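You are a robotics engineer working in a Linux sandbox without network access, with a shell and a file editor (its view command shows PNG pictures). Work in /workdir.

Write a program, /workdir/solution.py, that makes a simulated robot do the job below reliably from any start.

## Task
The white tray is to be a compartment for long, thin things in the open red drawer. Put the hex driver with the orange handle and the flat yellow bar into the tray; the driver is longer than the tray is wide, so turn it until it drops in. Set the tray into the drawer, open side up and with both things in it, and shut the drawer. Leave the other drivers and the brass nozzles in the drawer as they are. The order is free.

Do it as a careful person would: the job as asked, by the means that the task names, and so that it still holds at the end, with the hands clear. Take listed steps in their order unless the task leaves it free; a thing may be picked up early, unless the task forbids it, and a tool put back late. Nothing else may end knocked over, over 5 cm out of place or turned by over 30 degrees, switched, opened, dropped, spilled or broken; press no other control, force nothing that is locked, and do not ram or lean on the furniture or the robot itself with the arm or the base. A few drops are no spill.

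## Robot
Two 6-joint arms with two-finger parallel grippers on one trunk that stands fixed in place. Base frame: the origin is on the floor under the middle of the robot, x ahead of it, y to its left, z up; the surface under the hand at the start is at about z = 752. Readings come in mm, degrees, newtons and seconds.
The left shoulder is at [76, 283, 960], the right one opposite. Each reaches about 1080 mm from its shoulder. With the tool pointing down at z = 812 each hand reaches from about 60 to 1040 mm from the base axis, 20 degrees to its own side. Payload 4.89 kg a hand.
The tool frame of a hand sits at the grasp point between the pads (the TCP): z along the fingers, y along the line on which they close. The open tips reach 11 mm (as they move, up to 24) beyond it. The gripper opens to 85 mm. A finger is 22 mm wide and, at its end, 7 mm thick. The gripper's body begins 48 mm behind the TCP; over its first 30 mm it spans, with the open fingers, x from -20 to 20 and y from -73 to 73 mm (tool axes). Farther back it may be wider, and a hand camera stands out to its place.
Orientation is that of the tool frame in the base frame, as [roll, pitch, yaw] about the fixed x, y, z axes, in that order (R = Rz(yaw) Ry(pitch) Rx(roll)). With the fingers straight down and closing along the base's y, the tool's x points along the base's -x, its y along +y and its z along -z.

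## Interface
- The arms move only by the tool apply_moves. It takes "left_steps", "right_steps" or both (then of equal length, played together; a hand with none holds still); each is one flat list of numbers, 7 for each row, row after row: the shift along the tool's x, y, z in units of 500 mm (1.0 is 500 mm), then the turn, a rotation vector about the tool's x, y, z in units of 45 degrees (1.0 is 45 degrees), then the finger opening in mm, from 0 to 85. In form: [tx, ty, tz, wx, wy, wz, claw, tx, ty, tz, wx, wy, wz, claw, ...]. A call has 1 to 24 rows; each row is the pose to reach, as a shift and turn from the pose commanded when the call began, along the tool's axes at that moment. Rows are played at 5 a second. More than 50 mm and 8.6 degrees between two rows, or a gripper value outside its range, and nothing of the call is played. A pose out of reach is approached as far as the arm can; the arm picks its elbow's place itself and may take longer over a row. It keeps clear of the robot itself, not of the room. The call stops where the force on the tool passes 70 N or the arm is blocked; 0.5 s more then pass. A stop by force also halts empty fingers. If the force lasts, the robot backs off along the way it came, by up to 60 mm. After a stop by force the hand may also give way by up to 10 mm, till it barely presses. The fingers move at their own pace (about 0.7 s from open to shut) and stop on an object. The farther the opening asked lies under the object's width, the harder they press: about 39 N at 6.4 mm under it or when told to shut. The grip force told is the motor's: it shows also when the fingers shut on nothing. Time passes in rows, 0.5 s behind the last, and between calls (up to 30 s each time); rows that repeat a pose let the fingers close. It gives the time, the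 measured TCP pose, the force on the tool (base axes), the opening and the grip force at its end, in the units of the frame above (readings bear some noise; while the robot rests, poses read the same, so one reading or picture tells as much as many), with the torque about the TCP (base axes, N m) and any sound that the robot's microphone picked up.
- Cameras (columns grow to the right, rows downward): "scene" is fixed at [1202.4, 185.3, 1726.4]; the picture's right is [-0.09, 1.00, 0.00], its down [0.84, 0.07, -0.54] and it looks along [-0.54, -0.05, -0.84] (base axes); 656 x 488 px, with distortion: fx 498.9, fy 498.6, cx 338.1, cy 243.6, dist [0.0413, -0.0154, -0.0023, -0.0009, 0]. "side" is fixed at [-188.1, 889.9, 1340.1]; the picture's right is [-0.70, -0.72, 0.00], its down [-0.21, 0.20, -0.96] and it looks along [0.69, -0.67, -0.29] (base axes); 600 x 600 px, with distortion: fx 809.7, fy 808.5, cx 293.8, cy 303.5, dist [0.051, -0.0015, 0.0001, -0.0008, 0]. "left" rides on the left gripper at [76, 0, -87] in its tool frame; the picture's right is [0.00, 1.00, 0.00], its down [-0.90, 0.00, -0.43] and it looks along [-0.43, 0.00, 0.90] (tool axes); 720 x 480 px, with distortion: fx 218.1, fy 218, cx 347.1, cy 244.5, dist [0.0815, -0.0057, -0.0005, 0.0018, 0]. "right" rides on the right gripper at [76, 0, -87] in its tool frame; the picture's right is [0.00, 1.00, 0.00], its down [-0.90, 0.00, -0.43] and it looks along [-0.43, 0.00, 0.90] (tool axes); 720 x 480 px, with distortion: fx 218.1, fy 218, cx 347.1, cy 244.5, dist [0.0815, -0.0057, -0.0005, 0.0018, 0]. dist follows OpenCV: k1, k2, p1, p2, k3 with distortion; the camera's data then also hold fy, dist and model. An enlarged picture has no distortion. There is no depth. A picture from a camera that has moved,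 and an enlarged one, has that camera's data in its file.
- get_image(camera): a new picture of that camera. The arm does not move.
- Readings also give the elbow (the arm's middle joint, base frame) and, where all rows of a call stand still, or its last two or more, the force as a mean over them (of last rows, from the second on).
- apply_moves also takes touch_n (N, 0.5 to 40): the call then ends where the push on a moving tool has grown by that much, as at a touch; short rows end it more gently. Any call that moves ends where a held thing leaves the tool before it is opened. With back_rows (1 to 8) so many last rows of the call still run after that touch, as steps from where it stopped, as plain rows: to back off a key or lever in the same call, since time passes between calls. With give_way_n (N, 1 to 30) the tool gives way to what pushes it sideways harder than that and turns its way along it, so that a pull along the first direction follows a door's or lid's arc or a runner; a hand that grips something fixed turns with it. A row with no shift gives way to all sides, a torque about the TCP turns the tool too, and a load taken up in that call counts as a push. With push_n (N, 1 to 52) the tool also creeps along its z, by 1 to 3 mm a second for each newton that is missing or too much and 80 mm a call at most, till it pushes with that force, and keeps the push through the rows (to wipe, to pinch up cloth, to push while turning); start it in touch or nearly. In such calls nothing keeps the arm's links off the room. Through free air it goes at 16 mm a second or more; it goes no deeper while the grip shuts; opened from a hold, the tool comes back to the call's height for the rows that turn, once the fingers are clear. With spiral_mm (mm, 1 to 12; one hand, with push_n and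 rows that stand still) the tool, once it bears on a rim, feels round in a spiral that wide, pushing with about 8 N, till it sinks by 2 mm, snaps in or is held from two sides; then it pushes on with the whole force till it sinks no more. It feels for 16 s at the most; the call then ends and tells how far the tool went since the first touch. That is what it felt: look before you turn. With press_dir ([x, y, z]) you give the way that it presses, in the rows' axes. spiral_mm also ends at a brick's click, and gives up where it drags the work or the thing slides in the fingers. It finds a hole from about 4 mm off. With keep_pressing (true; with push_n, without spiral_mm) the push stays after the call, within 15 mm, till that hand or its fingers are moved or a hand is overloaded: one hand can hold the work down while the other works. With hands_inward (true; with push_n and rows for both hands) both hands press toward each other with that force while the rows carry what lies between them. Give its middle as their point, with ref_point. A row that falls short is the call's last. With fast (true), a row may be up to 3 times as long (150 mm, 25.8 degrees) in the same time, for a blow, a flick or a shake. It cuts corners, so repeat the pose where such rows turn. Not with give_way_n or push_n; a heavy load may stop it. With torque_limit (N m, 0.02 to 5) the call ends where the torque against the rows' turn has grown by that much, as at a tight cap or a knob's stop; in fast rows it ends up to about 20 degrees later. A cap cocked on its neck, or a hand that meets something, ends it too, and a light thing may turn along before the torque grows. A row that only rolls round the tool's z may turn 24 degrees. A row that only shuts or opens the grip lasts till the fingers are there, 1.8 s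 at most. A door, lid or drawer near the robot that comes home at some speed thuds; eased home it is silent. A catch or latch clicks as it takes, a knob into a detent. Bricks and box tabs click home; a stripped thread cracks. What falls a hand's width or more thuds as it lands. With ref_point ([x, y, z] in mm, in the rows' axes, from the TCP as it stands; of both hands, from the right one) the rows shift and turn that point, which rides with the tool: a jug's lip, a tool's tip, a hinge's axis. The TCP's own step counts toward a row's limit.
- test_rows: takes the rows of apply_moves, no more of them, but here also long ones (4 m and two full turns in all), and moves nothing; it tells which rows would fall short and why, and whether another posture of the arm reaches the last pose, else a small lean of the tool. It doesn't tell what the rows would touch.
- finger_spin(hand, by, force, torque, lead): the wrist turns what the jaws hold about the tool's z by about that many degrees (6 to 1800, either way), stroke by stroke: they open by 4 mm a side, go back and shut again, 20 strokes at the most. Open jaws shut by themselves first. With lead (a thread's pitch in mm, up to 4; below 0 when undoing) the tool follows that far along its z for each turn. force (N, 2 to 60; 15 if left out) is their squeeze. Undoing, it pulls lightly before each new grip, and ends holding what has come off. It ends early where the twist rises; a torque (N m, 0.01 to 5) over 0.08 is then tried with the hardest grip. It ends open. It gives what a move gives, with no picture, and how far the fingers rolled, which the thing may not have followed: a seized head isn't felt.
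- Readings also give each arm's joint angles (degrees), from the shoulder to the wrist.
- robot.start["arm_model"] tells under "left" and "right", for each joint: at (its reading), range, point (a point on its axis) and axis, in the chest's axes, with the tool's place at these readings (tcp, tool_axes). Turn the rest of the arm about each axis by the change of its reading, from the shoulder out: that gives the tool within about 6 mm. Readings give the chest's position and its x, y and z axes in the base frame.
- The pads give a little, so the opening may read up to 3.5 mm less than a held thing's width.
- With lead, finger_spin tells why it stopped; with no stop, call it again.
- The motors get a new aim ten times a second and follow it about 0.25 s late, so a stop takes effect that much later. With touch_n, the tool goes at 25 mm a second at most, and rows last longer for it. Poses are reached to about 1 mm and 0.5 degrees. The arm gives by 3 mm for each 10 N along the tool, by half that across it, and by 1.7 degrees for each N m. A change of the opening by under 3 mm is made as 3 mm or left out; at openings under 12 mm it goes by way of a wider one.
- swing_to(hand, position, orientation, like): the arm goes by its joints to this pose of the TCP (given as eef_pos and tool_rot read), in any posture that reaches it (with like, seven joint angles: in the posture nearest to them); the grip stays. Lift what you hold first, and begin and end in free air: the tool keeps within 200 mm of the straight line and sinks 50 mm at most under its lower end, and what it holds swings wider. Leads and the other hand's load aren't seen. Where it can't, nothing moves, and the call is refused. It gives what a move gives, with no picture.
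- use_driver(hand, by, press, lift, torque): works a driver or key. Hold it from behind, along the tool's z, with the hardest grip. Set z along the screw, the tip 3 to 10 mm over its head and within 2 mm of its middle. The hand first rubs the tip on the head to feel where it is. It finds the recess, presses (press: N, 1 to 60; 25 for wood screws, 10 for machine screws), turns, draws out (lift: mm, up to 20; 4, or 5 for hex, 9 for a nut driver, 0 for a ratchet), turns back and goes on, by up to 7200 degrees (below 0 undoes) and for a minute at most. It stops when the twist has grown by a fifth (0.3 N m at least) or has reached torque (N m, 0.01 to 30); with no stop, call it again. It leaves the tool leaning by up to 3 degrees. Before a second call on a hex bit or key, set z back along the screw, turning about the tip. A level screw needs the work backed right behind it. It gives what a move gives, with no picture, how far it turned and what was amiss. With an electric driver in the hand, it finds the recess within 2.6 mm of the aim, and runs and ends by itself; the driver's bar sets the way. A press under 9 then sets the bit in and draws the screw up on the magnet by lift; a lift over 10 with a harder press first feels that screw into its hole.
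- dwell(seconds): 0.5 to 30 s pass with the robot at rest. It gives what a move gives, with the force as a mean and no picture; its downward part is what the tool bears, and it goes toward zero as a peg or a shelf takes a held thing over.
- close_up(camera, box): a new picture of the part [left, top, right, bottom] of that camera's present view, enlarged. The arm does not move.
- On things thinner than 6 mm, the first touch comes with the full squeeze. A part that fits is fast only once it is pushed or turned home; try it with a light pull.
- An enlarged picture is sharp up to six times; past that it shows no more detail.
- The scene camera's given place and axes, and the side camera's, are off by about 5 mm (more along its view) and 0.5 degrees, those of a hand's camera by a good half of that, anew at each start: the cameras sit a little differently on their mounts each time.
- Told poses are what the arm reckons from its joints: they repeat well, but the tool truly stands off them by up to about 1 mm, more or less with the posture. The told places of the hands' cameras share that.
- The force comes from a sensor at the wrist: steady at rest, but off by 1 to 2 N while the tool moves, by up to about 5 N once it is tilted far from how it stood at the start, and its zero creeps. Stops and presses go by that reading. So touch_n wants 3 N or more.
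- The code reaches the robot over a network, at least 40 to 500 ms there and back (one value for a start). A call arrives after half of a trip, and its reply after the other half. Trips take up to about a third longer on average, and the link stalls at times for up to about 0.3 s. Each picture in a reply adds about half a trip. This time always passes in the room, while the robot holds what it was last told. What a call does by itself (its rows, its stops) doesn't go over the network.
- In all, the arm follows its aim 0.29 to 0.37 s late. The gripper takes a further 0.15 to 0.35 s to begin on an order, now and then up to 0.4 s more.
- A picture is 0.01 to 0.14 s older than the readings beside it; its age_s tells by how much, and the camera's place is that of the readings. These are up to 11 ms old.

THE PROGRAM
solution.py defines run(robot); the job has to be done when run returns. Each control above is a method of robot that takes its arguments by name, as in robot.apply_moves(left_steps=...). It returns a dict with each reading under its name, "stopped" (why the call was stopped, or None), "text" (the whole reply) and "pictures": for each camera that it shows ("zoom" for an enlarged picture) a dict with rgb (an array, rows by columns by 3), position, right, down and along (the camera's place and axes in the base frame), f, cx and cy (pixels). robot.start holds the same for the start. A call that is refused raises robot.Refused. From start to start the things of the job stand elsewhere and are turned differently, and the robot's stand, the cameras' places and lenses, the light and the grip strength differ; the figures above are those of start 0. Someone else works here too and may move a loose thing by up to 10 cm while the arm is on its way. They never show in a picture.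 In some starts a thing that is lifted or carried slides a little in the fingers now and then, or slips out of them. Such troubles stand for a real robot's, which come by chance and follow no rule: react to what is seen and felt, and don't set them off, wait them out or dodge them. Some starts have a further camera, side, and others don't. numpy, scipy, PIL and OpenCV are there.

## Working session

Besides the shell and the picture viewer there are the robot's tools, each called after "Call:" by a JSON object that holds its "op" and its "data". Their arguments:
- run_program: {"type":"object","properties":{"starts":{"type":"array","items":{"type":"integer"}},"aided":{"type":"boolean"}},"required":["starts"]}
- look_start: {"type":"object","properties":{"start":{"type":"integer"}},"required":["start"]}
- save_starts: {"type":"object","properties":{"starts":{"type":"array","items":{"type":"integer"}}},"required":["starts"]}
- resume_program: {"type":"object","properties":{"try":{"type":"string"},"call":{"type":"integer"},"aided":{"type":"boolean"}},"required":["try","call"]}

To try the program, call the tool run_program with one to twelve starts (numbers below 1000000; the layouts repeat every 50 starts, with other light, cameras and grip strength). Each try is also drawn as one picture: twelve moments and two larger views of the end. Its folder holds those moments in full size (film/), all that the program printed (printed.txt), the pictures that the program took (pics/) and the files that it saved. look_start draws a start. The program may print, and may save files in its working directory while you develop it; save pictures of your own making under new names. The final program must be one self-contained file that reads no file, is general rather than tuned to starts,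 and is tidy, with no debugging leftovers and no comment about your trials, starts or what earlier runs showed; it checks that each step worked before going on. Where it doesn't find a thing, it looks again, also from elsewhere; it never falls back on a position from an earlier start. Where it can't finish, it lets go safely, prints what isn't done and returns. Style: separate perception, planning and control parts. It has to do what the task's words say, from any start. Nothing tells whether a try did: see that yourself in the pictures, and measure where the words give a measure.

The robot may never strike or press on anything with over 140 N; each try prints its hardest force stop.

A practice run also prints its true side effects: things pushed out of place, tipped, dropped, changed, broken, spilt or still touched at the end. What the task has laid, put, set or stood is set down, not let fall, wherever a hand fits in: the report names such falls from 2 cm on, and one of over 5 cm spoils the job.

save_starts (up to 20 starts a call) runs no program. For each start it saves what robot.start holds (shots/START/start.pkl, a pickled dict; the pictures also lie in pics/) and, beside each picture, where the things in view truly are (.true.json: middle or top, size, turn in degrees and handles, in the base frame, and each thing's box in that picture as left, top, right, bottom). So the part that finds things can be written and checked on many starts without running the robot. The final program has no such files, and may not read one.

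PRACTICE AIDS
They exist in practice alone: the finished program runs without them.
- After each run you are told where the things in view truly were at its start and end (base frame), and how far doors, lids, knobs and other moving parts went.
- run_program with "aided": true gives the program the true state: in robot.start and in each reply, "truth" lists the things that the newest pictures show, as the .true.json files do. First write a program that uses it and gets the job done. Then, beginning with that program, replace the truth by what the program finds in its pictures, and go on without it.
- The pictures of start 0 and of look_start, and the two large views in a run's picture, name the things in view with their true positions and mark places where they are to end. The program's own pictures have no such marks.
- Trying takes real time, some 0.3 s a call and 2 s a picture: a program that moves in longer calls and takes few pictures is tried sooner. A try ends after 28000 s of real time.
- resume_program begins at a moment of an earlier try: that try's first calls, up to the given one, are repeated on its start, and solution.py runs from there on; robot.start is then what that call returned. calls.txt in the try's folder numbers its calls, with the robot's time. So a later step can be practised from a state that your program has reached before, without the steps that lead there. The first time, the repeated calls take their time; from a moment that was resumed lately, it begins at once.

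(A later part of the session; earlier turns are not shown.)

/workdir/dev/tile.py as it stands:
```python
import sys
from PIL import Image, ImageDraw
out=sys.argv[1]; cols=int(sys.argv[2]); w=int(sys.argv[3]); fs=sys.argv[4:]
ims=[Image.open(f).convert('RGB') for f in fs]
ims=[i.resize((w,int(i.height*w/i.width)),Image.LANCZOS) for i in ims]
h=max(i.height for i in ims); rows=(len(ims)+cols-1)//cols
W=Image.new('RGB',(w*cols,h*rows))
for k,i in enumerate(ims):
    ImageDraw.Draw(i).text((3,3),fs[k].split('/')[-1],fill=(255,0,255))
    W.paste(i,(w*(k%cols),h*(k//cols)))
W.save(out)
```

View /workdir/runs/036_start5420/film.png

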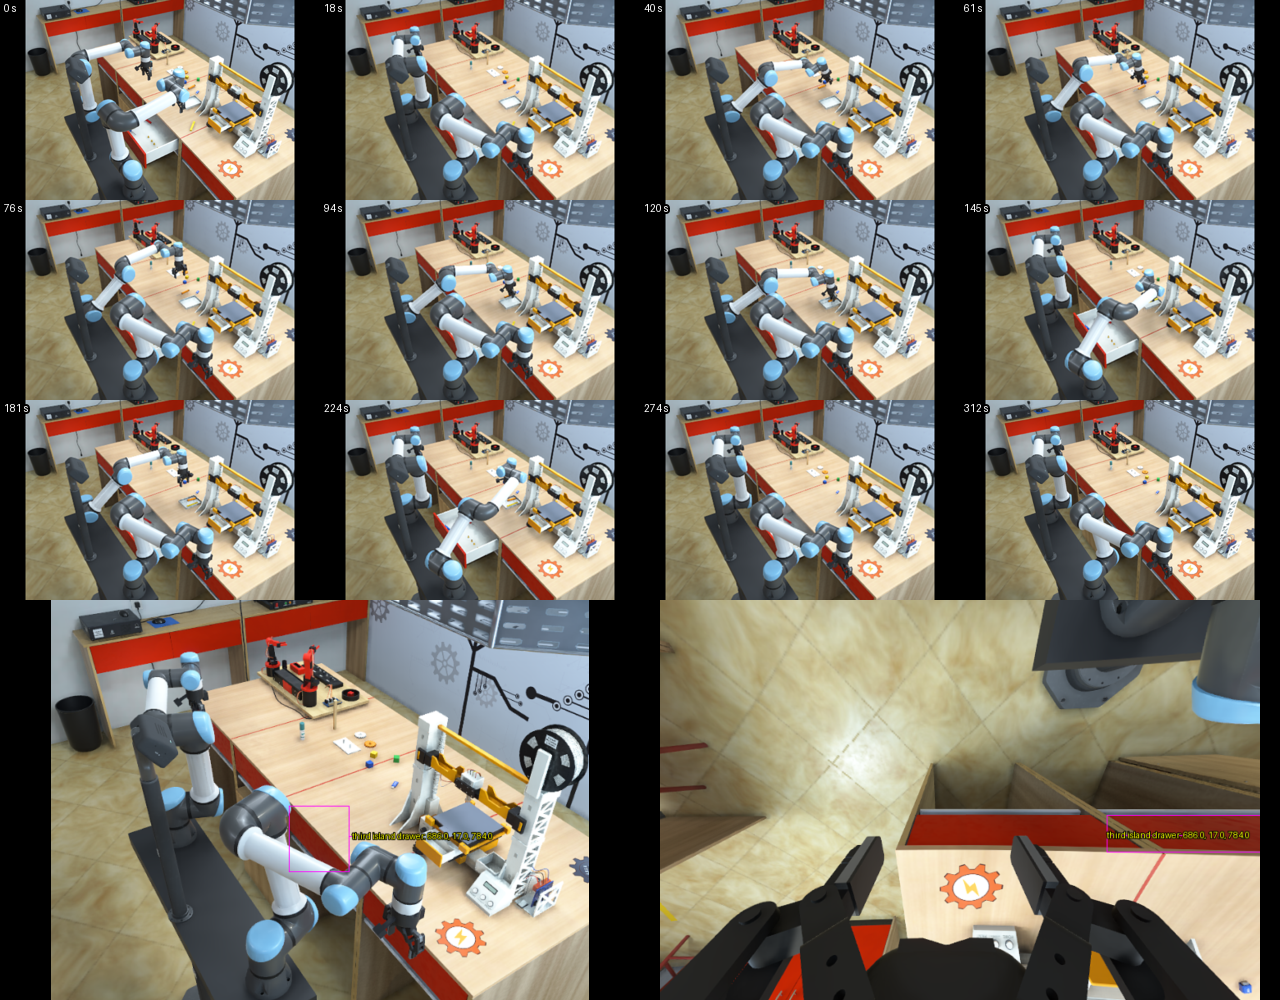

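Call:
{"op": "run_program", "data": {"starts": [7030,7131,7232,7334,7435,7536,7637,7738,7840,7941,8045,8147], "aided": false}}

```text
start 7030: the program ran to its end; ended at 194 s after 76 calls; force stops 0; side effects: none; picture: runs/037_start7030/film.png
truly, at the start (base frame, mm): hex driver middle [1018.0, 58.0, 910.0], turned 122.0 degrees; white sorting tray top [794.0, 100.0, 903.0], turned 91.0 degrees; test bar middle [758.0, -336.0, 905.0], turned -24.0 degrees; sorting tray middle [794.0, 100.0, 911.0], turned 91.0 degrees; inside of the third island drawer top [594.0, -83.0, 752.0], turned -90.0 degrees; third island drawer middle [536.0, -83.0, 784.0], slid to 300.0 (shut 0.0, open 312.0); brass nozzle middle [548.0, -293.0, 762.0], turned -77.0 degrees; brass nozzle middle [547.0, -257.0, 762.0], turned -104.0 degrees; brass nozzle middle [548.0, -203.0, 762.0], turned -84.0 degrees; brass nozzle middle [549.0, -164.0, 762.0], turned -76.0 degrees; brass nozzle middle [548.0, -110.0, 762.0], turned -97.0 degrees; hex driver middle [456.0, 37.0, 762.0], turned -78.0 degrees; hex driver middle [647.0, 32.0, 762.0], turned -77.0 degrees
truly, at the end (base frame, mm): hex driver middle [835.0, 17.0, 765.0], turned 102.0 degrees; test bar middle [878.0, 25.0, 760.0], turned 101.0 degrees; sorting tray middle [853.0, 21.0, 763.0], turned 102.0 degrees; third island drawer middle [836.0, -83.0, 784.0], slid to -0.0 (shut 0.0, open 312.0)
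truly, parts that move: third island drawer slides from 0 (shut) to 312 (open) mm: 300 at the start, -0 to 300 on the way, -0 at the end; white printer model dial turns from 0 (shut) to 60 (open) degrees: -0 at the start, -0 to -0 on the way, -0 at the end; white printer print head slides from -90 (shut) to 90 (open) mm: 0 at the start, 0 to 0 on the way, 0 at the end; white printer gantry slides from -100 (shut) to 10 (open) mm: -0 at the start, -0 to -0 on the way, -0 at the end; white printer bed carriage slides from -50 (shut) to 30 (open) mm: -0 at the start, -0 to -0 on the way, -0 at the end; third pull-out board slides from 0 (shut) to 300 (open) mm: 0 at the start, 0 to 0 on the way, 0 at the end; second island drawer slides from 0 (shut) to 312 (open) mm: 0 at the start, 0 to 0 on the way, 0 at the end; fourth island drawer slides from 0 (shut) to 312 (open) mm: 0 at the start, 0 to 0 on the way, 0 at the end
Setback: the driver cannot be seen where expected.
Done: both things lie in the tray, the tray is in the drawer, and the drawer is shut.

start 7131: the program ran to its end; ended at 208 s after 82 calls; force stops 0; side effects: none; picture: runs/037_start7131/film.png
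truly, at the start (base frame, mm): hex driver middle [820.0, 70.0, 910.0], turned 177.0 degrees; white sorting tray top [850.0, -17.0, 903.0], turned 0.0 degrees; test bar middle [759.0, -139.0, 905.0], turned -34.0 degrees; sorting tray middle [850.0, -17.0, 911.0], turned 0.0 degrees; inside of the third island drawer top [594.0, -33.0, 752.0], turned -90.0 degrees; third island drawer middle [536.0, -33.0, 784.0], slid to 300.0 (shut 0.0, open 312.0); hex driver middle [647.0, 82.0, 762.0], turned -77.0 degrees; hex driver middle [456.0, 87.0, 762.0], turned -78.0 degrees; brass nozzle middle [547.0, -207.0, 762.0], turned -104.0 degrees; brass nozzle middle [548.0, -243.0, 762.0], turned -77.0 degrees; brass nozzle middle [548.0, -153.0, 762.0], turned -84.0 degrees; brass nozzle middle [548.0, -60.0, 762.0], turned -97.0 degrees; brass nozzle middle [549.0, -114.0, 762.0], turned -76.0 degrees
truly, at the end (base frame, mm): hex driver middle [839.0, 72.0, 765.0], turned -78.0 degrees; test bar middle [880.0, 79.0, 760.0], turned 102.0 degrees; sorting tray middle [854.0, 79.0, 763.0], turned 102.0 degrees; third island drawer middle [836.0, -33.0, 784.0], slid to -0.0 (shut 0.0, open 312.0)
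truly, parts that move: third island drawer slides from 0 (shut) to 312 (open) mm: 300 at the start, -0 to 300 on the way, -0 at the end; white printer model dial turns from 0 (shut) to 60 (open) degrees: -0 at the start, -0 to -0 on the way, -0 at the end; white printer bed carriage slides from -50 (shut) to 30 (open) mm: -0 at the start, -0 to -0 on the way, -0 at the end; white printer print head slides from -90 (shut) to 90 (open) mm: 0 at the start, 0 to 0 on the way, 0 at the end; white printer gantry slides from -100 (shut) to 10 (open) mm: -0 at the start, -0 to -0 on the way, -0 at the end; second island drawer slides from 0 (shut) to 312 (open) mm: 0 at the start, 0 to 0 on the way, 0 at the end; third pull-out board slides from 0 (shut) to 300 (open) mm: 0 at the start, 0 to 0 on the way, 0 at the end
Done: both things lie in the tray, the tray is in the drawer, and the drawer is shut.

start 7232: the program ran to its end; ended at 190 s after 78 calls; force stops 0; side effects: none; picture: runs/037_start7232/film.png
truly, at the start (base frame, mm): hex driver middle [774.0, 276.0, 910.0], turned 139.0 degrees; white sorting tray top [815.0, 90.0, 903.0], turned -177.0 degrees; test bar middle [768.0, -74.0, 905.0], turned 28.0 degrees; sorting tray middle [815.0, 90.0, 911.0], turned -177.0 degrees; inside of the third island drawer top [594.0, -33.0, 752.0], turned -90.0 degrees; third island drawer middle [536.0, -33.0, 784.0], slid to 300.0 (shut 0.0, open 312.0); brass nozzle middle [548.0, -243.0, 762.0], turned -77.0 degrees; brass nozzle middle [547.0, -207.0, 762.0], turned -104.0 degrees; brass nozzle middle [548.0, -153.0, 762.0], turned -84.0 degrees; brass nozzle middle [549.0, -114.0, 762.0], turned -76.0 degrees; brass nozzle middle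 [548.0, -60.0, 762.0], turned -97.0 degrees
truly, at the end (base frame, mm): hex driver middle [838.0, 74.0, 765.0], turned 103.0 degrees; test bar middle [877.0, 88.0, 760.0], turned -77.0 degrees; sorting tray middle [855.0, 75.0, 763.0], turned 103.0 degrees; third island drawer middle [836.0, -33.0, 784.0], slid to -0.0 (shut 0.0, open 312.0)
truly, parts that move: third island drawer slides from 0 (shut) to 312 (open) mm: 300 at the start, -0 to 300 on the way, -0 at the end; white printer model dial turns from 0 (shut) to 60 (open) degrees: -0 at the start, -0 to -0 on the way, -0 at the end; white printer bed carriage slides from -50 (shut) to 30 (open) mm: -0 at the start, -0 to -0 on the way, -0 at the end; second island drawer slides from 0 (shut) to 312 (open) mm: 0 at the start, 0 to 0 on the way, 0 at the end; third pull-out board slides from 0 (shut) to 300 (open) mm: 0 at the start, 0 to 0 on the way, 0 at the end; second pull-out board slides from 0 (shut) to 300 (open) mm: 0 at the start, 0 to 0 on the way, 0 at the end
Setback: the fingers missed the bar.
Done: both things lie in the tray, the tray is in the drawer, and the drawer is shut.

start 7334: the program ran to its end; ended at 188 s after 78 calls; force stops 0; side effects: none; picture: runs/037_start7334/film.png
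truly, at the start (base frame, mm): hex driver middle [772.0, 304.0, 910.0], turned -9.0 degrees; white sorting tray top [812.0, 34.0, 903.0], turned 175.0 degrees; test bar middle [772.0, -208.0, 905.0], turned -162.0 degrees; sorting tray middle [812.0, 34.0, 911.0], turned 175.0 degrees; inside of the third island drawer top [544.0, 17.0, 752.0], turned -90.0 degrees; third island drawer middle [486.0, 17.0, 784.0], slid to 300.0 (shut 0.0, open 312.0); hex driver middle [597.0, 132.0, 762.0], turned -77.0 degrees; hex driver middle [406.0, 137.0, 762.0], turned -78.0 degrees; brass nozzle middle [498.0, -193.0, 762.0], turned -77.0 degrees; brass nozzle middle [497.0, -157.0, 762.0], turned -104.0 degrees; brass nozzle middle [498.0, -103.0, 762.0], turned -84.0 degrees; brass nozzle middle [499.0, -64.0, 762.0], turned -76.0 degrees; brass nozzle middle [498.0, -10.0, 762.0], turned -97.0 degrees
truly, at the end (base frame, mm): hex driver middle [813.0, 144.0, 765.0], turned 102.0 degrees; test bar middle [772.0, 135.0, 760.0], turned -77.0 degrees; sorting tray middle [797.0, 140.0, 763.0], turned -78.0 degrees; third island drawer middle [786.0, 17.0, 784.0], slid to -0.0 (shut 0.0, open 312.0)
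truly, parts that move: third island drawer slides from 0 (shut) to 312 (open) mm: 300 at the start, -0 to 300 on the way, -0 at the end; white printer model dial turns from 0 (shut) to 60 (open) degrees: -0 at the start, -0 to -0 on the way, -0 at the end; white printer print head slides from -90 (shut) to 90 (open) mm: 0 at the start, 0 to 0 on the way, 0 at the end; white printer gantry slides from -100 (shut) to 10 (open) mm: -0 at the start, -0 to -0 on the way, -0 at the end; white printer bed carriage slides from -50 (shut) to 30 (open) mm: -0 at the start, -0 to -0 on the way, -0 at the end; second island drawer slides from 0 (shut) to 312 (open) mm: 0 at the start, 0 to 0 on the way, 0 at the end; third pull-out board slides from 0 (shut) to 300 (open) mm: 0 at the start, 0 to 0 on the way, 0 at the end; second pull-out board slides from 0 (shut) to 300 (open) mm: 0 at the start, 0 to 0 on the way, 0 at the end
Setback: the fingers missed the bar.
Done: both things lie in the tray, the tray is in the drawer, and the drawer is shut.

start 7435: the program ran to its end; ended at 171 s after 68 calls; force stops 0; side effects: none; picture: runs/037_start7435/film.png
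truly, at the start (base frame, mm): hex driver middle [781.0, 202.0, 910.0], turned -101.0 degrees; white sorting tray top [801.0, 18.0, 903.0], turned -166.0 degrees; test bar middle [962.0, -116.0, 905.0], turned 40.0 degrees; sorting tray middle [801.0, 18.0, 911.0], turned -166.0 degrees; inside of the third island drawer top [494.0, -133.0, 752.0], turned -90.0 degrees; third island drawer middle [436.0, -133.0, 784.0], slid to 300.0 (shut 0.0, open 312.0); brass nozzle middle [447.0, -307.0, 762.0], turned -104.0 degrees; brass nozzle middle [448.0, -343.0, 762.0], turned -77.0 degrees; brass nozzle middle [448.0, -253.0, 762.0], turned -84.0 degrees; brass nozzle middle [449.0, -214.0, 762.0], turned -76.0 degrees; brass nozzle middle [448.0, -160.0, 762.0], turned -97.0 degrees
truly, at the end (base frame, mm): hex driver middle [734.0, -44.0, 765.0], turned -78.0 degrees; test bar middle [778.0, -40.0, 760.0], turned 100.0 degrees; sorting tray middle [751.0, -39.0, 763.0], turned -78.0 degrees; third island drawer middle [736.0, -133.0, 784.0], slid to -0.0 (shut 0.0, open 312.0)
truly, parts that move: third island drawer slides from 0 (shut) to 312 (open) mm: 300 at the start, -0 to 300 on the way, -0 at the end; white printer gantry slides from -100 (shut) to 10 (open) mm: -0 at the start, -0 to -0 on the way, -0 at the end; white printer model dial turns from 0 (shut) to 60 (open) degrees: -0 at the start, -0 to -0 on the way, -0 at the end; white printer bed carriage slides from -50 (shut) to 30 (open) mm: -0 at the start, -0 to -0 on the way, -0 at the end; white printer print head slides from -90 (shut) to 90 (open) mm: 0 at the start, 0 to 0 on the way, 0 at the end; second island drawer slides from 0 (shut) to 312 (open) mm: 0 at the start, 0 to 0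 on the way, 0 at the end; second pull-out board slides from 0 (shut) to 300 (open) mm: 0 at the start, 0 to 0 on the way, 0 at the end; third pull-out board slides from 0 (shut) to 300 (open) mm: 0 at the start, 0 to 0 on the way, 0 at the end
Done: both things lie in the tray, the tray is in the drawer, and the drawer is shut.

start 7536: the program ran to its end; ended at 174 s after 69 calls; force stops 0; side effects: none; picture: runs/037_start7536/film.png
truly, at the start (base frame, mm): hex driver middle [800.0, 307.0, 910.0], turned -24.0 degrees; white sorting tray top [888.0, 45.0, 903.0], turned 158.0 degrees; test bar middle [831.0, -305.0, 905.0], turned -70.0 degrees; sorting tray middle [888.0, 45.0, 911.0], turned 158.0 degrees; inside of the third island drawer top [594.0, -83.0, 752.0], turned -90.0 degrees; third island drawer middle [536.0, -83.0, 784.0], slid to 300.0 (shut 0.0, open 312.0); hex driver middle [456.0, 37.0, 762.0], turned -78.0 degrees; hex driver middle [647.0, 32.0, 762.0], turned -77.0 degrees; brass nozzle middle [547.0, -257.0, 762.0], turned -104.0 degrees; brass nozzle middle [548.0, -203.0, 762.0], turned -84.0 degrees; brass nozzle middle [548.0, -293.0, 762.0], turned -77.0 degrees; brass nozzle middle [549.0, -164.0, 762.0], turned -76.0 degrees
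truly, at the end (base frame, mm): hex driver middle [836.0, 18.0, 765.0], turned -78.0 degrees; test bar middle [878.0, 28.0, 760.0], turned -78.0 degrees; sorting tray middle [853.0, 22.0, 763.0], turned 102.0 degrees; third island drawer middle [836.0, -83.0, 784.0], slid to -0.0 (shut 0.0, open 312.0)
truly, parts that move: third island drawer slides from 0 (shut) to 312 (open) mm: 300 at the start, -0 to 300 on the way, -0 at the end; white printer model dial turns from 0 (shut) to 60 (open) degrees: -0 at the start, -0 to -0 on the way, -0 at the end; white printer gantry slides from -100 (shut) to 10 (open) mm: -0 at the start, -0 to -0 on the way, -0 at the end; white printer bed carriage slides from -50 (shut) to 30 (open) mm: -0 at the start, -0 to -0 on the way, -0 at the end; white printer print head slides from -90 (shut) to 90 (open) mm: 0 at the start, 0 to 0 on the way, 0 at the end; second island drawer slides from 0 (shut) to 312 (open) mm: 0 at the start, 0 to 0 on the way, 0 at the end; second pull-out board slides from 0 (shut) to 300 (open) mm: 0 at the start, 0 to 0 on the way, 0 at the end; third pull-out board slides from 0 (shut) to 300 (open) mm: 0 at the start, 0 to 0 on the way, 0 at the end
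Done: both things lie in the tray, the tray is in the drawer, and the drawer is shut.

start 7637: the program ran to its end; ended at 157 s after 64 calls; force stops 0; side effects: none; picture: runs/037_start7637/film.png
truly, at the start (base frame, mm): hex driver middle [813.0, 287.0, 910.0], turned 17.0 degrees; white sorting tray top [938.0, 71.0, 903.0], turned -14.0 degrees; test bar middle [714.0, -228.0, 905.0], turned 153.0 degrees; sorting tray middle [938.0, 71.0, 911.0], turned -14.0 degrees; inside of the third island drawer top [544.0, 17.0, 752.0], turned -90.0 degrees; third island drawer middle [486.0, 17.0, 784.0], slid to 300.0 (shut 0.0, open 312.0); gear board middle [940.0, 442.0, 913.0], turned 90.0 degrees; brass nozzle middle [498.0, -193.0, 762.0], turned -77.0 degrees; brass nozzle middle [497.0, -157.0, 762.0], turned -104.0 degrees; printed cube middle [930.0, 232.0, 914.0], turned 0.0 degrees; brass nozzle middle [498.0, -103.0, 762.0], turned -84.0 degrees; white printer model dial middle [965.0, -225.0, 940.0], turned to -0.0 degrees (shut 0.0, open 60.0); brass nozzle middle [499.0, -64.0, 762.0], turned -76.0 degrees; second island drawer middle [786.0, 601.0, 784.0], slid to 0.0 (shut 0.0, open 312.0); printed cube middle [1000.0, 292.0, 914.0], turned 25.0 degrees; hex driver middle [597.0, 132.0, 762.0], turned -77.0 degrees
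truly, at the end (base frame, mm): hex driver middle [817.0, 114.0, 765.0], turned -78.0 degrees; test bar middle [773.0, 120.0, 760.0], turned 103.0 degrees; sorting tray middle [801.0, 109.0, 763.0], turned -78.0 degrees; third island drawer middle [786.0, 17.0, 784.0], slid to -0.0 (shut 0.0, open 312.0)
truly, parts that move: third island drawer slides from 0 (shut) to 312 (open) mm: 300 at the start, -0 to 300.2 on the way, -0 at the end; white printer model dial turns from 0 (shut) to 60 (open) degrees: -0 at the start, -0 to -0 on the way, -0 at the end; second island drawer slides from 0 (shut) to 312 (open) mm: 0 at the start, 0 to 0 on the way, 0 at the end; white printer print head slides from -90 (shut) to 90 (open) mm: 0 at the start, 0 to 0 on the way, 0 at the end; white printer gantry slides from -100 (shut) to 10 (open) mm: -0 at the start, -0 to -0 on the way, -0 at the end; white printer bed carriage slides from -50 (shut) to 30 (open) mm: -0 at the start, -0 to -0 on the way, -0 at the end; third pull-out board slides from 0 (shut) to 300 (open) mm: 0 at the start, 0 to 0 on the way, 0 at the end; white printer home button slides from 0 (shut) to 3 (open) mm: -0 at the start, -0 to -0 on the way, -0 at the end
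Done: both things lie in the tray, the tray is in the drawer, and the drawer is shut.

start 7738: the program ran to its end; ended at 203 s after 89 calls; force stops 0; side effects: none; picture: runs/037_start7738/film.png
truly, at the start (base frame, mm): hex driver middle [893.0, 238.0, 910.0], turned -103.0 degrees; white sorting tray top [930.0, 30.0, 903.0], turned -133.0 degrees; test bar middle [822.0, -243.0, 905.0], turned -178.0 degrees; sorting tray middle [930.0, 30.0, 911.0], turned -133.0 degrees; inside of the third island drawer top [594.0, -33.0, 752.0], turned -90.0 degrees; third island drawer middle [536.0, -33.0, 784.0], slid to 300.0 (shut 0.0, open 312.0); hex driver middle [647.0, 82.0, 762.0], turned -77.0 degrees; hex driver middle [456.0, 87.0, 762.0], turned -78.0 degrees; brass nozzle middle [547.0, -207.0, 762.0], turned -104.0 degrees; brass nozzle middle [548.0, -153.0, 762.0], turned -84.0 degrees; brass nozzle middle [548.0, -243.0, 762.0], turned -77.0 degrees
truly, at the end (base frame, mm): hex driver middle [837.0, 63.0, 765.0], turned -78.0 degrees; test bar middle [877.0, 67.0, 760.0], turned -79.0 degrees; sorting tray middle [853.0, 67.0, 763.0], turned -78.0 degrees; third island drawer middle [836.0, -33.0, 784.0], slid to -0.0 (shut 0.0, open 312.0)
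truly, parts that move: third island drawer slides from 0 (shut) to 312 (open) mm: 300 at the start, -0 to 300 on the way, -0 at the end; white printer model dial turns from 0 (shut) to 60 (open) degrees: -0 at the start, -0 to -0 on the way, -0 at the end; white printer gantry slides from -100 (shut) to 10 (open) mm: -0 at the start, -0 to -0 on the way, -0 at the end; white printer bed carriage slides from -50 (shut) to 30 (open) mm: -0 at the start, -0 to -0 on the way, -0 at the end; third pull-out board slides from 0 (shut) to 300 (open) mm: 0 at the start, 0 to 0 on the way, 0 at the end; second island drawer slides from 0 (shut) to 312 (open) mm: 0 at the start, 0 to 0 on the way, 0 at the end; second pull-out board slides from 0 (shut) to 300 (open) mm: 0 at the start, 0 to 0 on the way, 0 at the end; fourth island drawer slides from 0 (shut) to 312 (open) mm: 0 at the start, 0 to 0 on the way, 0 at the end
Setback: the driver cannot be taken as planned.
Done: both things lie in the tray, the tray is in the drawer, and the drawer is shut.

start 7840: the program ran to its end; ended at 163 s after 69 calls; force stops 0; side effects: none; picture: runs/037_start7840/film.png
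truly, at the start (base frame, mm): hex driver middle [780.0, 154.0, 910.0], turned -29.0 degrees; white sorting tray top [901.0, -35.0, 903.0], turned -69.0 degrees; test bar middle [792.0, -208.0, 905.0], turned 159.0 degrees; sorting tray middle [901.0, -35.0, 911.0], turned -69.0 degrees; inside of the third island drawer top [544.0, -33.0, 752.0], turned -90.0 degrees; third island drawer middle [486.0, -33.0, 784.0], slid to 300.0 (shut 0.0, open 312.0); printed cube middle [984.0, 260.0, 914.0], turned 0.0 degrees; hex driver middle [597.0, 82.0, 762.0], turned -77.0 degrees; second island drawer middle [786.0, 551.0, 784.0], slid to 0.0 (shut 0.0, open 312.0); brass nozzle middle [497.0, -207.0, 762.0], turned -104.0 degrees; brass nozzle middle [498.0, -243.0, 762.0], turned -77.0 degrees; gear board middle [994.0, 470.0, 913.0], turned 90.0 degrees; brass nozzle middle [498.0, -153.0, 762.0], turned -84.0 degrees; brass nozzle middle [499.0, -114.0, 762.0], turned -76.0 degrees
truly, at the end (base frame, mm): hex driver middle [786.0, 74.0, 765.0], turned -78.0 degrees; test bar middle [825.0, 83.0, 760.0], turned 102.0 degrees; sorting tray middle [802.0, 77.0, 763.0], turned -78.0 degrees; third island drawer middle [786.0, -33.0, 784.0], slid to -0.0 (shut 0.0, open 312.0)
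truly, parts that move: third island drawer slides from 0 (shut) to 312 (open) mm: 300 at the start, -0 to 300 on the way, -0 at the end; second island drawer slides from 0 (shut) to 312 (open) mm: 0 at the start, 0 to 0 on the way, 0 at the end; white printer gantry slides from -100 (shut) to 10 (open) mm: -0 at the start, -0 to -0 on the way, -0 at the end; white printer print head slides from -90 (shut) to 90 (open) mm: 0 at the start, 0 to 0 on the way, 0 at the end; white printer model dial turns from 0 (shut) to 60 (open) degrees: -0 at the start, -0 to -0 on the way, -0 at the end; white printer bed carriage slides from -50 (shut) to 30 (open) mm: -0 at the start, -0 to -0 on the way, -0 at the end; third pull-out board slides from 0 (shut) to 300 (open) mm: 0 at the start, 0 to 0 on the way, 0 at the end
Done: both things lie in the tray, the tray is in the drawer, and the drawer is shut.

start 7941: the program ran to its end; ended at 187 s after 72 calls; force stops 0; side effects: none; picture: runs/037_start7941/film.png
truly, at the start (base frame, mm): hex driver middle [752.0, 296.0, 910.0], turned 107.0 degrees; white sorting tray top [935.0, -58.0, 903.0], turned 176.0 degrees; test bar middle [750.0, 58.0, 905.0], turned 92.0 degrees; sorting tray middle [935.0, -58.0, 911.0], turned 176.0 degrees; inside of the third island drawer top [594.0, -33.0, 752.0], turned -90.0 degrees; third island drawer middle [536.0, -33.0, 784.0], slid to 300.0 (shut 0.0, open 312.0); hex driver middle [647.0, 82.0, 762.0], turned -77.0 degrees; hex driver middle [456.0, 87.0, 762.0], turned -78.0 degrees
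truly, at the end (base frame, mm): hex driver middle [870.0, 83.0, 765.0], turned -78.0 degrees; test bar middle [849.0, 74.0, 760.0], turned -83.0 degrees; sorting tray middle [854.0, 75.0, 763.0], turned 102.0 degrees; third island drawer middle [836.0, -33.0, 784.0], slid to -0.0 (shut 0.0, open 312.0)
truly, parts that move: third island drawer slides from 0 (shut) to 312 (open) mm: 300 at the start, -0 to 300 on the way, -0 at the end; white printer print head slides from -90 (shut) to 90 (open) mm: 0 at the start, 0 to 0 on the way, 0 at the end; white printer gantry slides from -100 (shut) to 10 (open) mm: -0 at the start, -0 to -0 on the way, -0 at the end; white printer model dial turns from 0 (shut) to 60 (open) degrees: -0 at the start, -0 to -0 on the way, -0 at the end; white printer bed carriage slides from -50 (shut) to 30 (open) mm: -0 at the start, -0 to -0 on the way, -0 at the end; second island drawer slides from 0 (shut) to 312 (open) mm: 0 at the start, 0 to 0 on the way, 0 at the end; third pull-out board slides from 0 (shut) to 300 (open) mm: 0 at the start, 0 to 0 on the way, 0 at the end; second pull-out board slides from 0 (shut) to 300 (open) mm: 0 at the start, 0 to 0 on the way, 0 at the end
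Setback: the bar has slipped out of the fingers.
Done: both things lie in the tray, the tray is in the drawer, and the drawer is shut.

start 8045: the program ran to its end; ended at 143 s after 67 calls; force stops 0; side effects: none; picture: runs/037_start8045/film.png
truly, at the start (base frame, mm): hex driver middle [1014.0, 414.0, 910.0], turned 177.0 degrees; white sorting tray top [937.0, 267.0, 903.0], turned 66.0 degrees; test bar middle [758.0, 18.0, 905.0], turned -180.0 degrees; sorting tray middle [937.0, 267.0, 911.0], turned 66.0 degrees; inside of the third island drawer top [594.0, 17.0, 752.0], turned -90.0 degrees; third island drawer middle [536.0, 17.0, 784.0], slid to 300.0 (shut 0.0, open 312.0); brass nozzle middle [549.0, -64.0, 762.0], turned -76.0 degrees; brass nozzle middle [548.0, -103.0, 762.0], turned -84.0 degrees; brass nozzle middle [548.0, -10.0, 762.0], turned -97.0 degrees; brass nozzle middle [547.0, -157.0, 762.0], turned -104.0 degrees; brass nozzle middle [548.0, -193.0, 762.0], turned -77.0 degrees
truly, at the end (base frame, mm): hex driver middle [838.0, 115.0, 765.0], turned -79.0 degrees; test bar middle [880.0, 119.0, 760.0], turned -78.0 degrees; sorting tray middle [855.0, 120.0, 763.0], turned 102.0 degrees; third island drawer middle [836.0, 17.0, 784.0], slid to -0.0 (shut 0.0, open 312.0)
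truly, parts that move: third island drawer slides from 0 (shut) to 312 (open) mm: 300 at the start, -0 to 300 on the way, -0 at the end; white printer model dial turns from 0 (shut) to 60 (open) degrees: -0 at the start, -0 to -0 on the way, -0 at the end; white printer print head slides from -90 (shut) to 90 (open) mm: 0 at the start, 0 to 0 on the way, 0 at the end; white printer gantry slides from -100 (shut) to 10 (open) mm: -0 at the start, -0 to -0 on the way, -0 at the end; second island drawer slides from 0 (shut) to 312 (open) mm: 0 at the start, 0 to 0 on the way, 0 at the end; second pull-out board slides from 0 (shut) to 300 (open) mm: 0 at the start, 0 to 0 on the way, 0 at the end; third pull-out board slides from 0 (shut) to 300 (open) mm: 0 at the start, 0 to 0 on the way, 0 at the end
Done: both things lie in the tray, the tray is in the drawer, and the drawer is shut.

start 8147: the program ran to its end; ended at 187 s after 70 calls; force stops 0; side effects: none; picture: runs/037_start8147/film.png
truly, at the start (base frame, mm): hex driver middle [775.0, 284.0, 910.0], turned 109.0 degrees; white sorting tray top [858.0, -45.0, 903.0], turned 101.0 degrees; test bar middle [695.0, -391.0, 905.0], turned -81.0 degrees; sorting tray middle [858.0, -45.0, 911.0], turned 101.0 degrees; inside of the third island drawer top [544.0, -83.0, 752.0], turned -90.0 degrees; third island drawer middle [486.0, -83.0, 784.0], slid to 300.0 (shut 0.0, open 312.0); brass nozzle middle [498.0, -293.0, 762.0], turned -77.0 degrees; brass nozzle middle [497.0, -257.0, 762.0], turned -104.0 degrees
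truly, at the end (base frame, mm): hex driver middle [788.0, 16.0, 765.0], turned 102.0 degrees; test bar middle [830.0, 24.0, 760.0], turned -78.0 degrees; sorting tray middle [805.0, 20.0, 763.0], turned 102.0 degrees; third island drawer middle [786.0, -83.0, 784.0], slid to -0.0 (shut 0.0, open 312.0)
truly, parts that move: third island drawer slides from 0 (shut) to 312 (open) mm: 300 at the start, -0 to 300 on the way, -0 at the end; white printer print head slides from -90 (shut) to 90 (open) mm: 0 at the start, 0 to 0 on the way, 0 at the end; white printer gantry slides from -100 (shut) to 10 (open) mm: -0 at the start, -0 to -0 on the way, -0 at the end; white printer model dial turns from 0 (shut) to 60 (open) degrees: -0 at the start, -0 to -0 on the way, -0 at the end; white printer bed carriage slides from -50 (shut) to 30 (open) mm: -0 at the start, -0 to -0 on the way, -0 at the end; third pull-out board slides from 0 (shut) to 300 (open) mm: 0 at the start, 0 to 0 on the way, 0 at the end; second island drawer slides from 0 (shut) to 312 (open) mm: 0 at the start, 0 to 0 on the way, 0 at the end; second pull-out board slides from 0 (shut) to 300 (open) mm: 0 at the start, 0 to 0 on the way, 0 at the end
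Done: both things lie in the tray, the tray is in the drawer, and the drawer is shut.
```

```bash
cd /workdir/dev; python - <<'EOF'
s=open('chk.py').read()
R='''R={7030:((835,17,765,102),(878,25,760,101),(853,21,763,102)),
7131:((839,72,765,-78),(880,79,760,102),(854,79,763,102)),
7232:((838,74,765,103),(877,88,760,-77),(855,75,763,103)),
7334:((813,144,765,102),(772,135,760,-77),(797,140,763,-78)),
7435:((734,-44,765,-78),(778,-40,760,100),(751,-39,763,-78)),
7536:((836,18,765,-78),(878,28,760,-78),(853,22,763,102)),
7637:((817,114,765,-78),(773,120,760,103),(801,109,763,-78)),
7738:((837,63,765,-78),(877,67,760,-79),(853,67,763,-78)),
7840:((786,74,765,-78),(825,83,760,102),(802,77,763,-78)),
7941:((870,83,765,-78),(849,74,760,-83),(854,75,763,102)),
8045:((838,115,765,-79),(880,119,760,-78),(855,120,763,102)),
8147:((788,16,765,102),(830,24,760,-78),(805,20,763,102))}
'''
exec(s[:s.index('R={')]+R+s[s.index('def rot'):])
EOF
cd ..; ls runs/037_start7232/pics runs/037_start7334/pics | grep png | tr '\n' ' '; cat runs/036_*/printed.txt runs/037_*/printed.txt | sed 's/(stopped in row [0-9]* ([a-z]* hand): //; s/left hand\|right hand/hand/' | sort | uniq -c; grep -lE "left the tool|slipped" runs/03[67]_*/printed.txt
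```

```text
7030 least gap to the walls: driver, bar [4.8, 22.8]
7131 least gap to the walls: driver, bar [1.3, 21.6]
7232 least gap to the walls: driver, bar [2.2, 19.3]
7334 least gap to the walls: driver, bar [4.4, 22.5]
7435 least gap to the walls: driver, bar [3.6, 20.2]
7536 least gap to the walls: driver, bar [4.6, 23.3]
7637 least gap to the walls: driver, bar [3.4, 10.3]
7738 least gap to the walls: driver, bar [4.4, 21.9]
7840 least gap to the walls: driver, bar [4.6, 25.3]
7941 least gap to the walls: driver, bar [0.5, 26.5]
8045 least gap to the walls: driver, bar [3.6, 20.8]
8147 least gap to the walls: driver, bar [4.6, 23.7]
000_left.png 000_right.png 000_scene.png 000_side.png 004_right.png 008_left.png 009_zoom.png 011_zoom.png 012_zoom.png 017_right.png 018_zoom.png 022_zoom.png 029_zoom.png 031_zoom.png 037_zoom.png 040_zoom.png 049_left.png 050_zoom.png 055_zoom.png 061_zoom.png 063_zoom.png 070_zoom.png 076_zoom.png 082_zoom.png 084_zoom.png 090_zoom.png 000_left.png 000_right.png 000_scene.png 000_side.png 004_left.png 007_left.png 008_zoom.png 013_right.png 014_zoom.png 015_zoom.png 019_zoom.png 026_zoom.png 028_zoom.png 035_zoom.png 040_zoom.png 049_right.png 050_zoom.png 053_zoom.png 059_zoom.png 062_zoom.png 068_zoom.png 071_zoom.png 077_zoom.png 081_zoom.png 087_zoom.png      24 Done: both things lie in the tray, the tray is in the drawer, and the drawer is shut.
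      1 Setback: the bar has slipped out of the fingers.
      1 Setback: the driver cannot be seen where expected.
      1 Setback: the driver cannot be taken as planned.
      2 Setback: the fingers missed the bar.
      8 Setback: the hand did not get through the held thing left the tool; the commanded pose is now the measured one).
      3 Setback: the tray cannot be taken as planned.
      1 Setback: the tray has slipped out of the fingers.
runs/036_start5218/printed.txt
runs/036_start5420/printed.txt
runs/036_start5521/printed.txt
runs/036_start5623/printed.txt
runs/037_start7941/printed.txt
```

```bash
cd /workdir; a=runs/037_start7232/pics; b=runs/037_start7334/pics; python dev/tile.py v/miss.png 3 420 $a/040_zoom.png $a/049_left.png $a/050_zoom.png $b/040_zoom.png $b/049_right.png $b/050_zoom.png; sed -n 34,48p runs/037_start7232/calls.txt; python -m pyflakes solution.py; cmp solution.py dev/final_v3.py && echo same; cmp solution.py runs/037_start8147/solution.py && echo same_as_run; grep -nE "open\(|pickle|truth|_log|spy|start [0-9]" solution.py; grep -n "#" solution.py | grep -v "====" | cut -c1-160
```

```text
34 76.8 s apply_moves
35 78.8 s apply_moves
36 81.8 s apply_moves
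37 82.0 s get_image
38 83.3 s close_up
39 89.8 s apply_moves
40 95.0 s apply_moves
41 95.2 s close_up
42 96.7 s apply_moves
43 99.2 s apply_moves
44 101.6 s apply_moves
45 103.2 s apply_moves
46 103.4 s close_up
47 106.7 s apply_moves
48 106.9 s close_up
same
same_as_run
810:    def near_and_open(pose):
1434:def still_open(world, arms, relay):
1482:                yield relay and plan_tray_relay(world, arms, {}, lambda after: still_open(after, arms, relay))
29:# Shapes
110:    outline: np.ndarray   # corners of the convex part that has this colour
111:    parts: tuple          # boxes that make it up
112:    thickness: float      # between the pads
113:    balance: float        # x of its centre of mass
114:    sites: tuple          # where to take it: x, y, the floor under the tips, direction
142:OTHER_WAY = frame(2 * DRIVER.outline[:, 0].mean(), yaw=180)   # the driver end for end, its handle in place
150:# The bench's frame: on the floor under its front edge, abreast of the drawer's middle,
151:# with x into the bench.  The printer is part of the bench.
158:    (352, 450, -169, -105, 900, 1380),   # near tower
159:    (272, 304, -169, -105, 900, 925),    # its front foot, in steps
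162:    (450, 472, -169, -105, 900, 1025),   # its rear foot
166:    (342, 445, -700, -129, 1195, 1300),  # gantry
167:    (352, 445, -700, -169, 900, 1380),   # frame
168:    (222, 304, -462, -322, 965, 1026),   # bin under the bed
169:    (222, 354, -334, -309, 935, 1005),   # cable chain
171:    (294, 555, -507, -279, 1005, 1062),  # bed
173:    (334, 425, -272, -203, 900, 975),    # dial
174:    (262, 525, -707, -557, 900, 1030))   # control panel
176:# The drawer's frame: on the floor under the middle of its front's outer face, x into it.
178:DRAWER_SHUT = 2.0   # x of this frame in the bench's, with the drawer home
185:# The robot.
189:FINGER_TIP = 7.0   # thickness
201:    SWING_LIMIT = 72.0   # across the front, toward the other arm
202:    RADII = np.array([54, 54, 54, 56, 56, 56, 60, 56, 56, 58, 62, 74, 74, 66], float)   # from wrist to shoulder
275:    things: dict = field(default_factory=dict)     # Kind -> pose
276:    clutter: list = field(default_factory=list)    # (pose, box) of other things on the bench
277:    contents: list = field(default_factory=list)   # (pose, box) of other things in the drawer
278:    misses: list = field(default_factory=list)     # tool poses from which taking a thing has failed
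359:# Perception: pictures
362:CLOSE_RANGE = 300.0   # from nearer than this, one picture tells a thing's height and tilt
482:# Perception: fitting edges
491:    faces: np.ndarray     # the normals of the two faces that meet there
492:    middles: np.ndarray   # a point inside the part
495:    swell: float = 1.0    # how far off the true edges the colour may end, all round
550:    score: float = 0.0       # the share of the edges in sight that lie where they should
551:    share: float = 0.0       # the share of its outline that is in sight
552:    spread: float = np.inf   # how unsure its place is
605:    axes, values = np.eye(6)[free], np.zeros(len(free) + 1)   # the last is the swell
738:# Perception: searching
791:    if kind is not TRAY and TRAY in world.things and world.on_bench(TRAY):   # it may jut out over the edge
887:# Planning: reach and clearance
890:FAR = 40.0           # clearances are told up to this
891:CARRY_HEIGHT = 36.0  # under a carried thing: it clears the tray's rim and the clutter
892:DRAG_HEIGHT = 3.0    # for a thing taken off its balance, which is drawn along the top
893:APPROACH = 60.0      # the last stretch to a grasp, along the fingers
894:PUSH_RUN_UP = 22.0   # before the fingers meet the drawer's front
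895:PIN_RUN_UP = 10.0    # above a tool that is to be pinned
896:PIN_TRAVEL = 190.0   # the farthest that it is slid
897:TIP_GAP = 1.5        # between the finger tips and what the thing lies on
898:LANES = {DRIVER: 17.0, BAR: 25.0}   # how far each tool is to lie from the tray's middle line
900:# Way points near the ends of a path: how far off they lie, and at what angle to the line to the shoulder.
903:# The least clearance and joint reserve at a place.  A plan keeps some of both for how the thing may come
904:# to sit in the fingers; once it is held, a little of the obstacles' margins may be used up.
975:# Planning: paths
1065:# Planning: grasps and places
1072:    tool: np.ndarray   # the tool in the thing's frame, as the fingers come down
1073:    held: np.ndarray   # the same once they have shut, which squares the thing up
1074:    floor: float       # what lies under the tips, over the thing's foot
1076:    balanced: bool     # the thing hangs level from this grasp
1145:    if not pin and pose[2, 3] > world.ground_under(pose)[2] + TRAY_FLOOR + 1:   # keep off what props it up
1161:        if not pin:   # nor may anything else come between the fingers as they shut
1325:# Planning: what to move next
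1333:    spots: tuple = None   # poses and their costs, the best first, if only these will do
1511:# Control
1521:        self.opening = {hand: WIDE_OPEN for hand in HANDS}   # as last asked for
1619:# The job
1625:    OVERVIEWS = ((165, 250), (165, -130))                         # on the bench
1633:        self.last_seen = {}   # Kind -> where a thing was before it was lost from view
1634:        self.looks = []       # poses from which the hands have looked in vain
1681:    # ---- Moving through free air ----
1708:    # ---- Looking ----
1837:    # ---- Handling ----
python3.13: No module named pyflakes
```

View /workdir/v/miss.png

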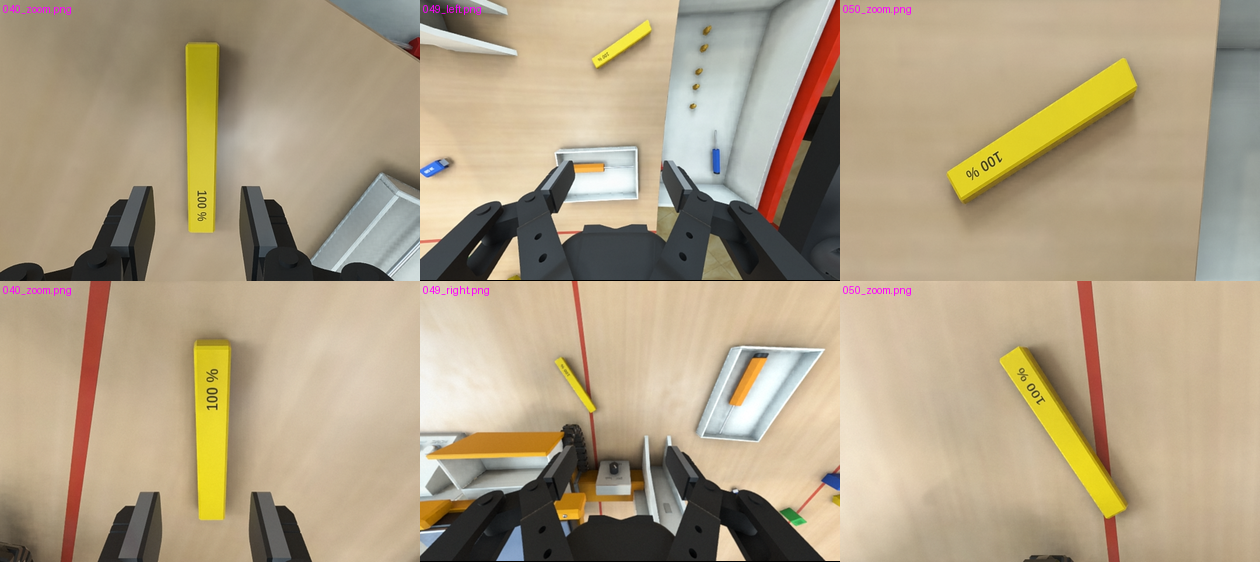

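```bash
cd /workdir; for r in $(ls runs | cut -c1-3 | uniq); do n=$(ls -d runs/${r}_* | wc -l); d=$(ls -d runs/${r}_* | head -1); spy=$(grep -c "development only" $d/solution.py); done_=$(grep -l "^Done" runs/${r}_*/printed.txt 2>/dev/null | wc -l); echo "$r n=$n spy=$spy done=$done_ $(ls -d runs/${r}_* | sed 's/.*start//' | tr '\n' ' ')"; done; grep -L "^Done" runs/02[0-9]_*/printed.txt | xargs -I{} sh -c 'echo {}; tail -2 {} | cut -c1-200'; ls runs/001* runs/002* 2>/dev/null | head; ls runs/027_start93 | head -30 | tr '\n' ' '
```

```text
003 n=1 spy=0 done=0 0 
004 n=1 spy=0 done=0 0 
005 n=1 spy=0 done=0 0 
006 n=1 spy=0 done=0 0 
007 n=1 spy=1 done=0 0 
008 n=3 spy=1 done=0 0 1 2 
009 n=3 spy=1 done=3 0 1 2 
010 n=8 spy=1 done=8 0 1 2 3 4 5 7 8 
011 n=10 spy=1 done=10 10 11 12 13 14 15 16 17 18 19 
012 n=3 spy=1 done=2 26 6 9 
013 n=8 spy=1 done=8 20 21 22 23 24 25 26 9 
014 n=1 spy=0 done=0 23 
015 n=3 spy=1 done=2 27 28 29 
016 n=8 spy=1 done=7 125 156 159 173 224 77 78 79 
017 n=5 spy=1 done=4 51 54 57 63 68 
018 n=6 spy=1 done=6 101 104 118 61 63 72 
019 n=8 spy=1 done=7 302 355 410 464 516 569 620 676 
020 n=4 spy=1 done=4 107 355 464 569 
021 n=10 spy=1 done=9 1017 1071 1124 410 700 753 806 858 912 965 
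022 n=6 spy=1 done=6 753 803 812 825 861 878 
023 n=10 spy=0 done=10 30 31 32 33 34 35 36 37 38 39 
024 n=10 spy=0 done=9 40 41 42 43 44 45 46 47 48 49 
026 n=2 spy=1 done=1 43 93 
027 n=3 spy=1 done=3 143 193 93 
028 n=12 spy=0 done=12 1043 1114 1200 1305 1411 1517 1622 1728 1833 1939 2046 2102 
029 n=12 spy=0 done=11 3001 3103 3204 3306 3407 3508 3609 3710 3812 3913 4015 4143 
030 n=1 spy=1 done=1 3812 
031 n=1 spy=1 done=0 3812 
032 n=1 spy=1 done=1 3812 
033 n=1 spy=1 done=1 3812 
034 n=2 spy=1 done=2 806 9 
035 n=1 spy=1 done=1 3812 
036 n=12 spy=0 done=12 5012 5143 5218 5319 5420 5521 5623 5724 5825 5926 6027 6129 
037 n=12 spy=0 done=12 7030 7131 7232 7334 7435 7536 7637 7738 7840 7941 8045 8147 
runs/021_start753/printed.txt
Gave up: the bar was not found. Not done: the driver is not in the tray; the bar is not in the tray; the tray is not in the drawer; the drawer is not shut.
calls 196 time 457.7 cpu 100
runs/024_start43/printed.txt
Gave up: the open drawer was not found. Not done: the driver is not in the tray; the bar is not in the tray; the tray is not in the drawer; the drawer is not shut.
runs/026_start93/printed.txt
Not parked: the right hand did not get through (stopped in row 2 (left hand): the arm was blocked (upper arm on something outside); the commanded pose is now the measured one).
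calls 114 time 127.4 cpu 24
runs/029_start3812/printed.txt
Setback: the driver does not stay put.
Gave up: too many moves were needed. Not done: the driver is not in the tray; the bar is not in the tray; the tray is not in the drawer; the drawer is not shut.
calls.txt d005_001_search_tray.pkl d006_002_settle_tray.pkl d006_003_search_driver.pkl d007_004_settle_driver.pkl d007_005_search_bar.pkl d009_006_search_tray.pkl d009_007_search_driver.pkl d009_008_search_bar.pkl d010_009_search_bar.pkl d013_010_search_bar.pkl d014_011_settle_bar.pkl d016_012_settle_driver.pkl d021_013_hand_driver.pkl d023_014_hand_driver.pkl d023_015_settle_tray.pkl d028_016_settle_tray.pkl d028_017_settle_driver.pkl d030_018_settle_bar.pkl d035_019_hand_bar.pkl d041_020_search_bar.pkl d042_021_settle_bar.pkl d045_022_settle_bar.pkl d050_023_hand_bar.pkl d052_024_hand_bar.pkl d052_025_settle_tray.pkl d057_026_settle_tray.pkl d057_027_settle_bar.pkl d059_028_settle_tray.pkl d059_029_settle_driver.pkl 
```

```bash
cd /workdir; sed -n '/^def run/,$p' runs/014_start23/solution.py | tail -22 | cut -c1-160; wc -l runs/014_start23/calls.txt; cmp solution.py runs/037_start8147/solution.py && echo final_is_the_tested_one
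```

```text
    try:
        job.run()
    except (Stuck, robot.Refused) as trouble:
        for hand in HANDS:
            if job.body.opening[hand] == 0:
                job.let_go(hand, job.body.gap(hand) + 10)
        print(f"Gave up: {trouble}. Not done: {'; '.join(job.unfinished())}.")
    else:
        print("Done: both things lie in the tray, the tray is in the drawer, and the drawer is shut.")
    for hand in HANDS:
        try:
            job.park(hand)
        except (Setback, robot.Refused) as trouble:
            print(f"Not parked: {trouble}.")

def run(robot):
    np.set_printoptions(suppress=True, precision=1, linewidth=200)
    b = Body(robot)
    print(b.pose('right')[:3, 3], robot.start['right_joint angles'])
    goal = frame(340, -600, 1150) @ TOOL_DOWN
    s = b.follow('right', line(b.pose('right'), goal), 45.0)
    print(s, b.reading['text'])
19 runs/014_start23/calls.txt
final_is_the_tested_one
```

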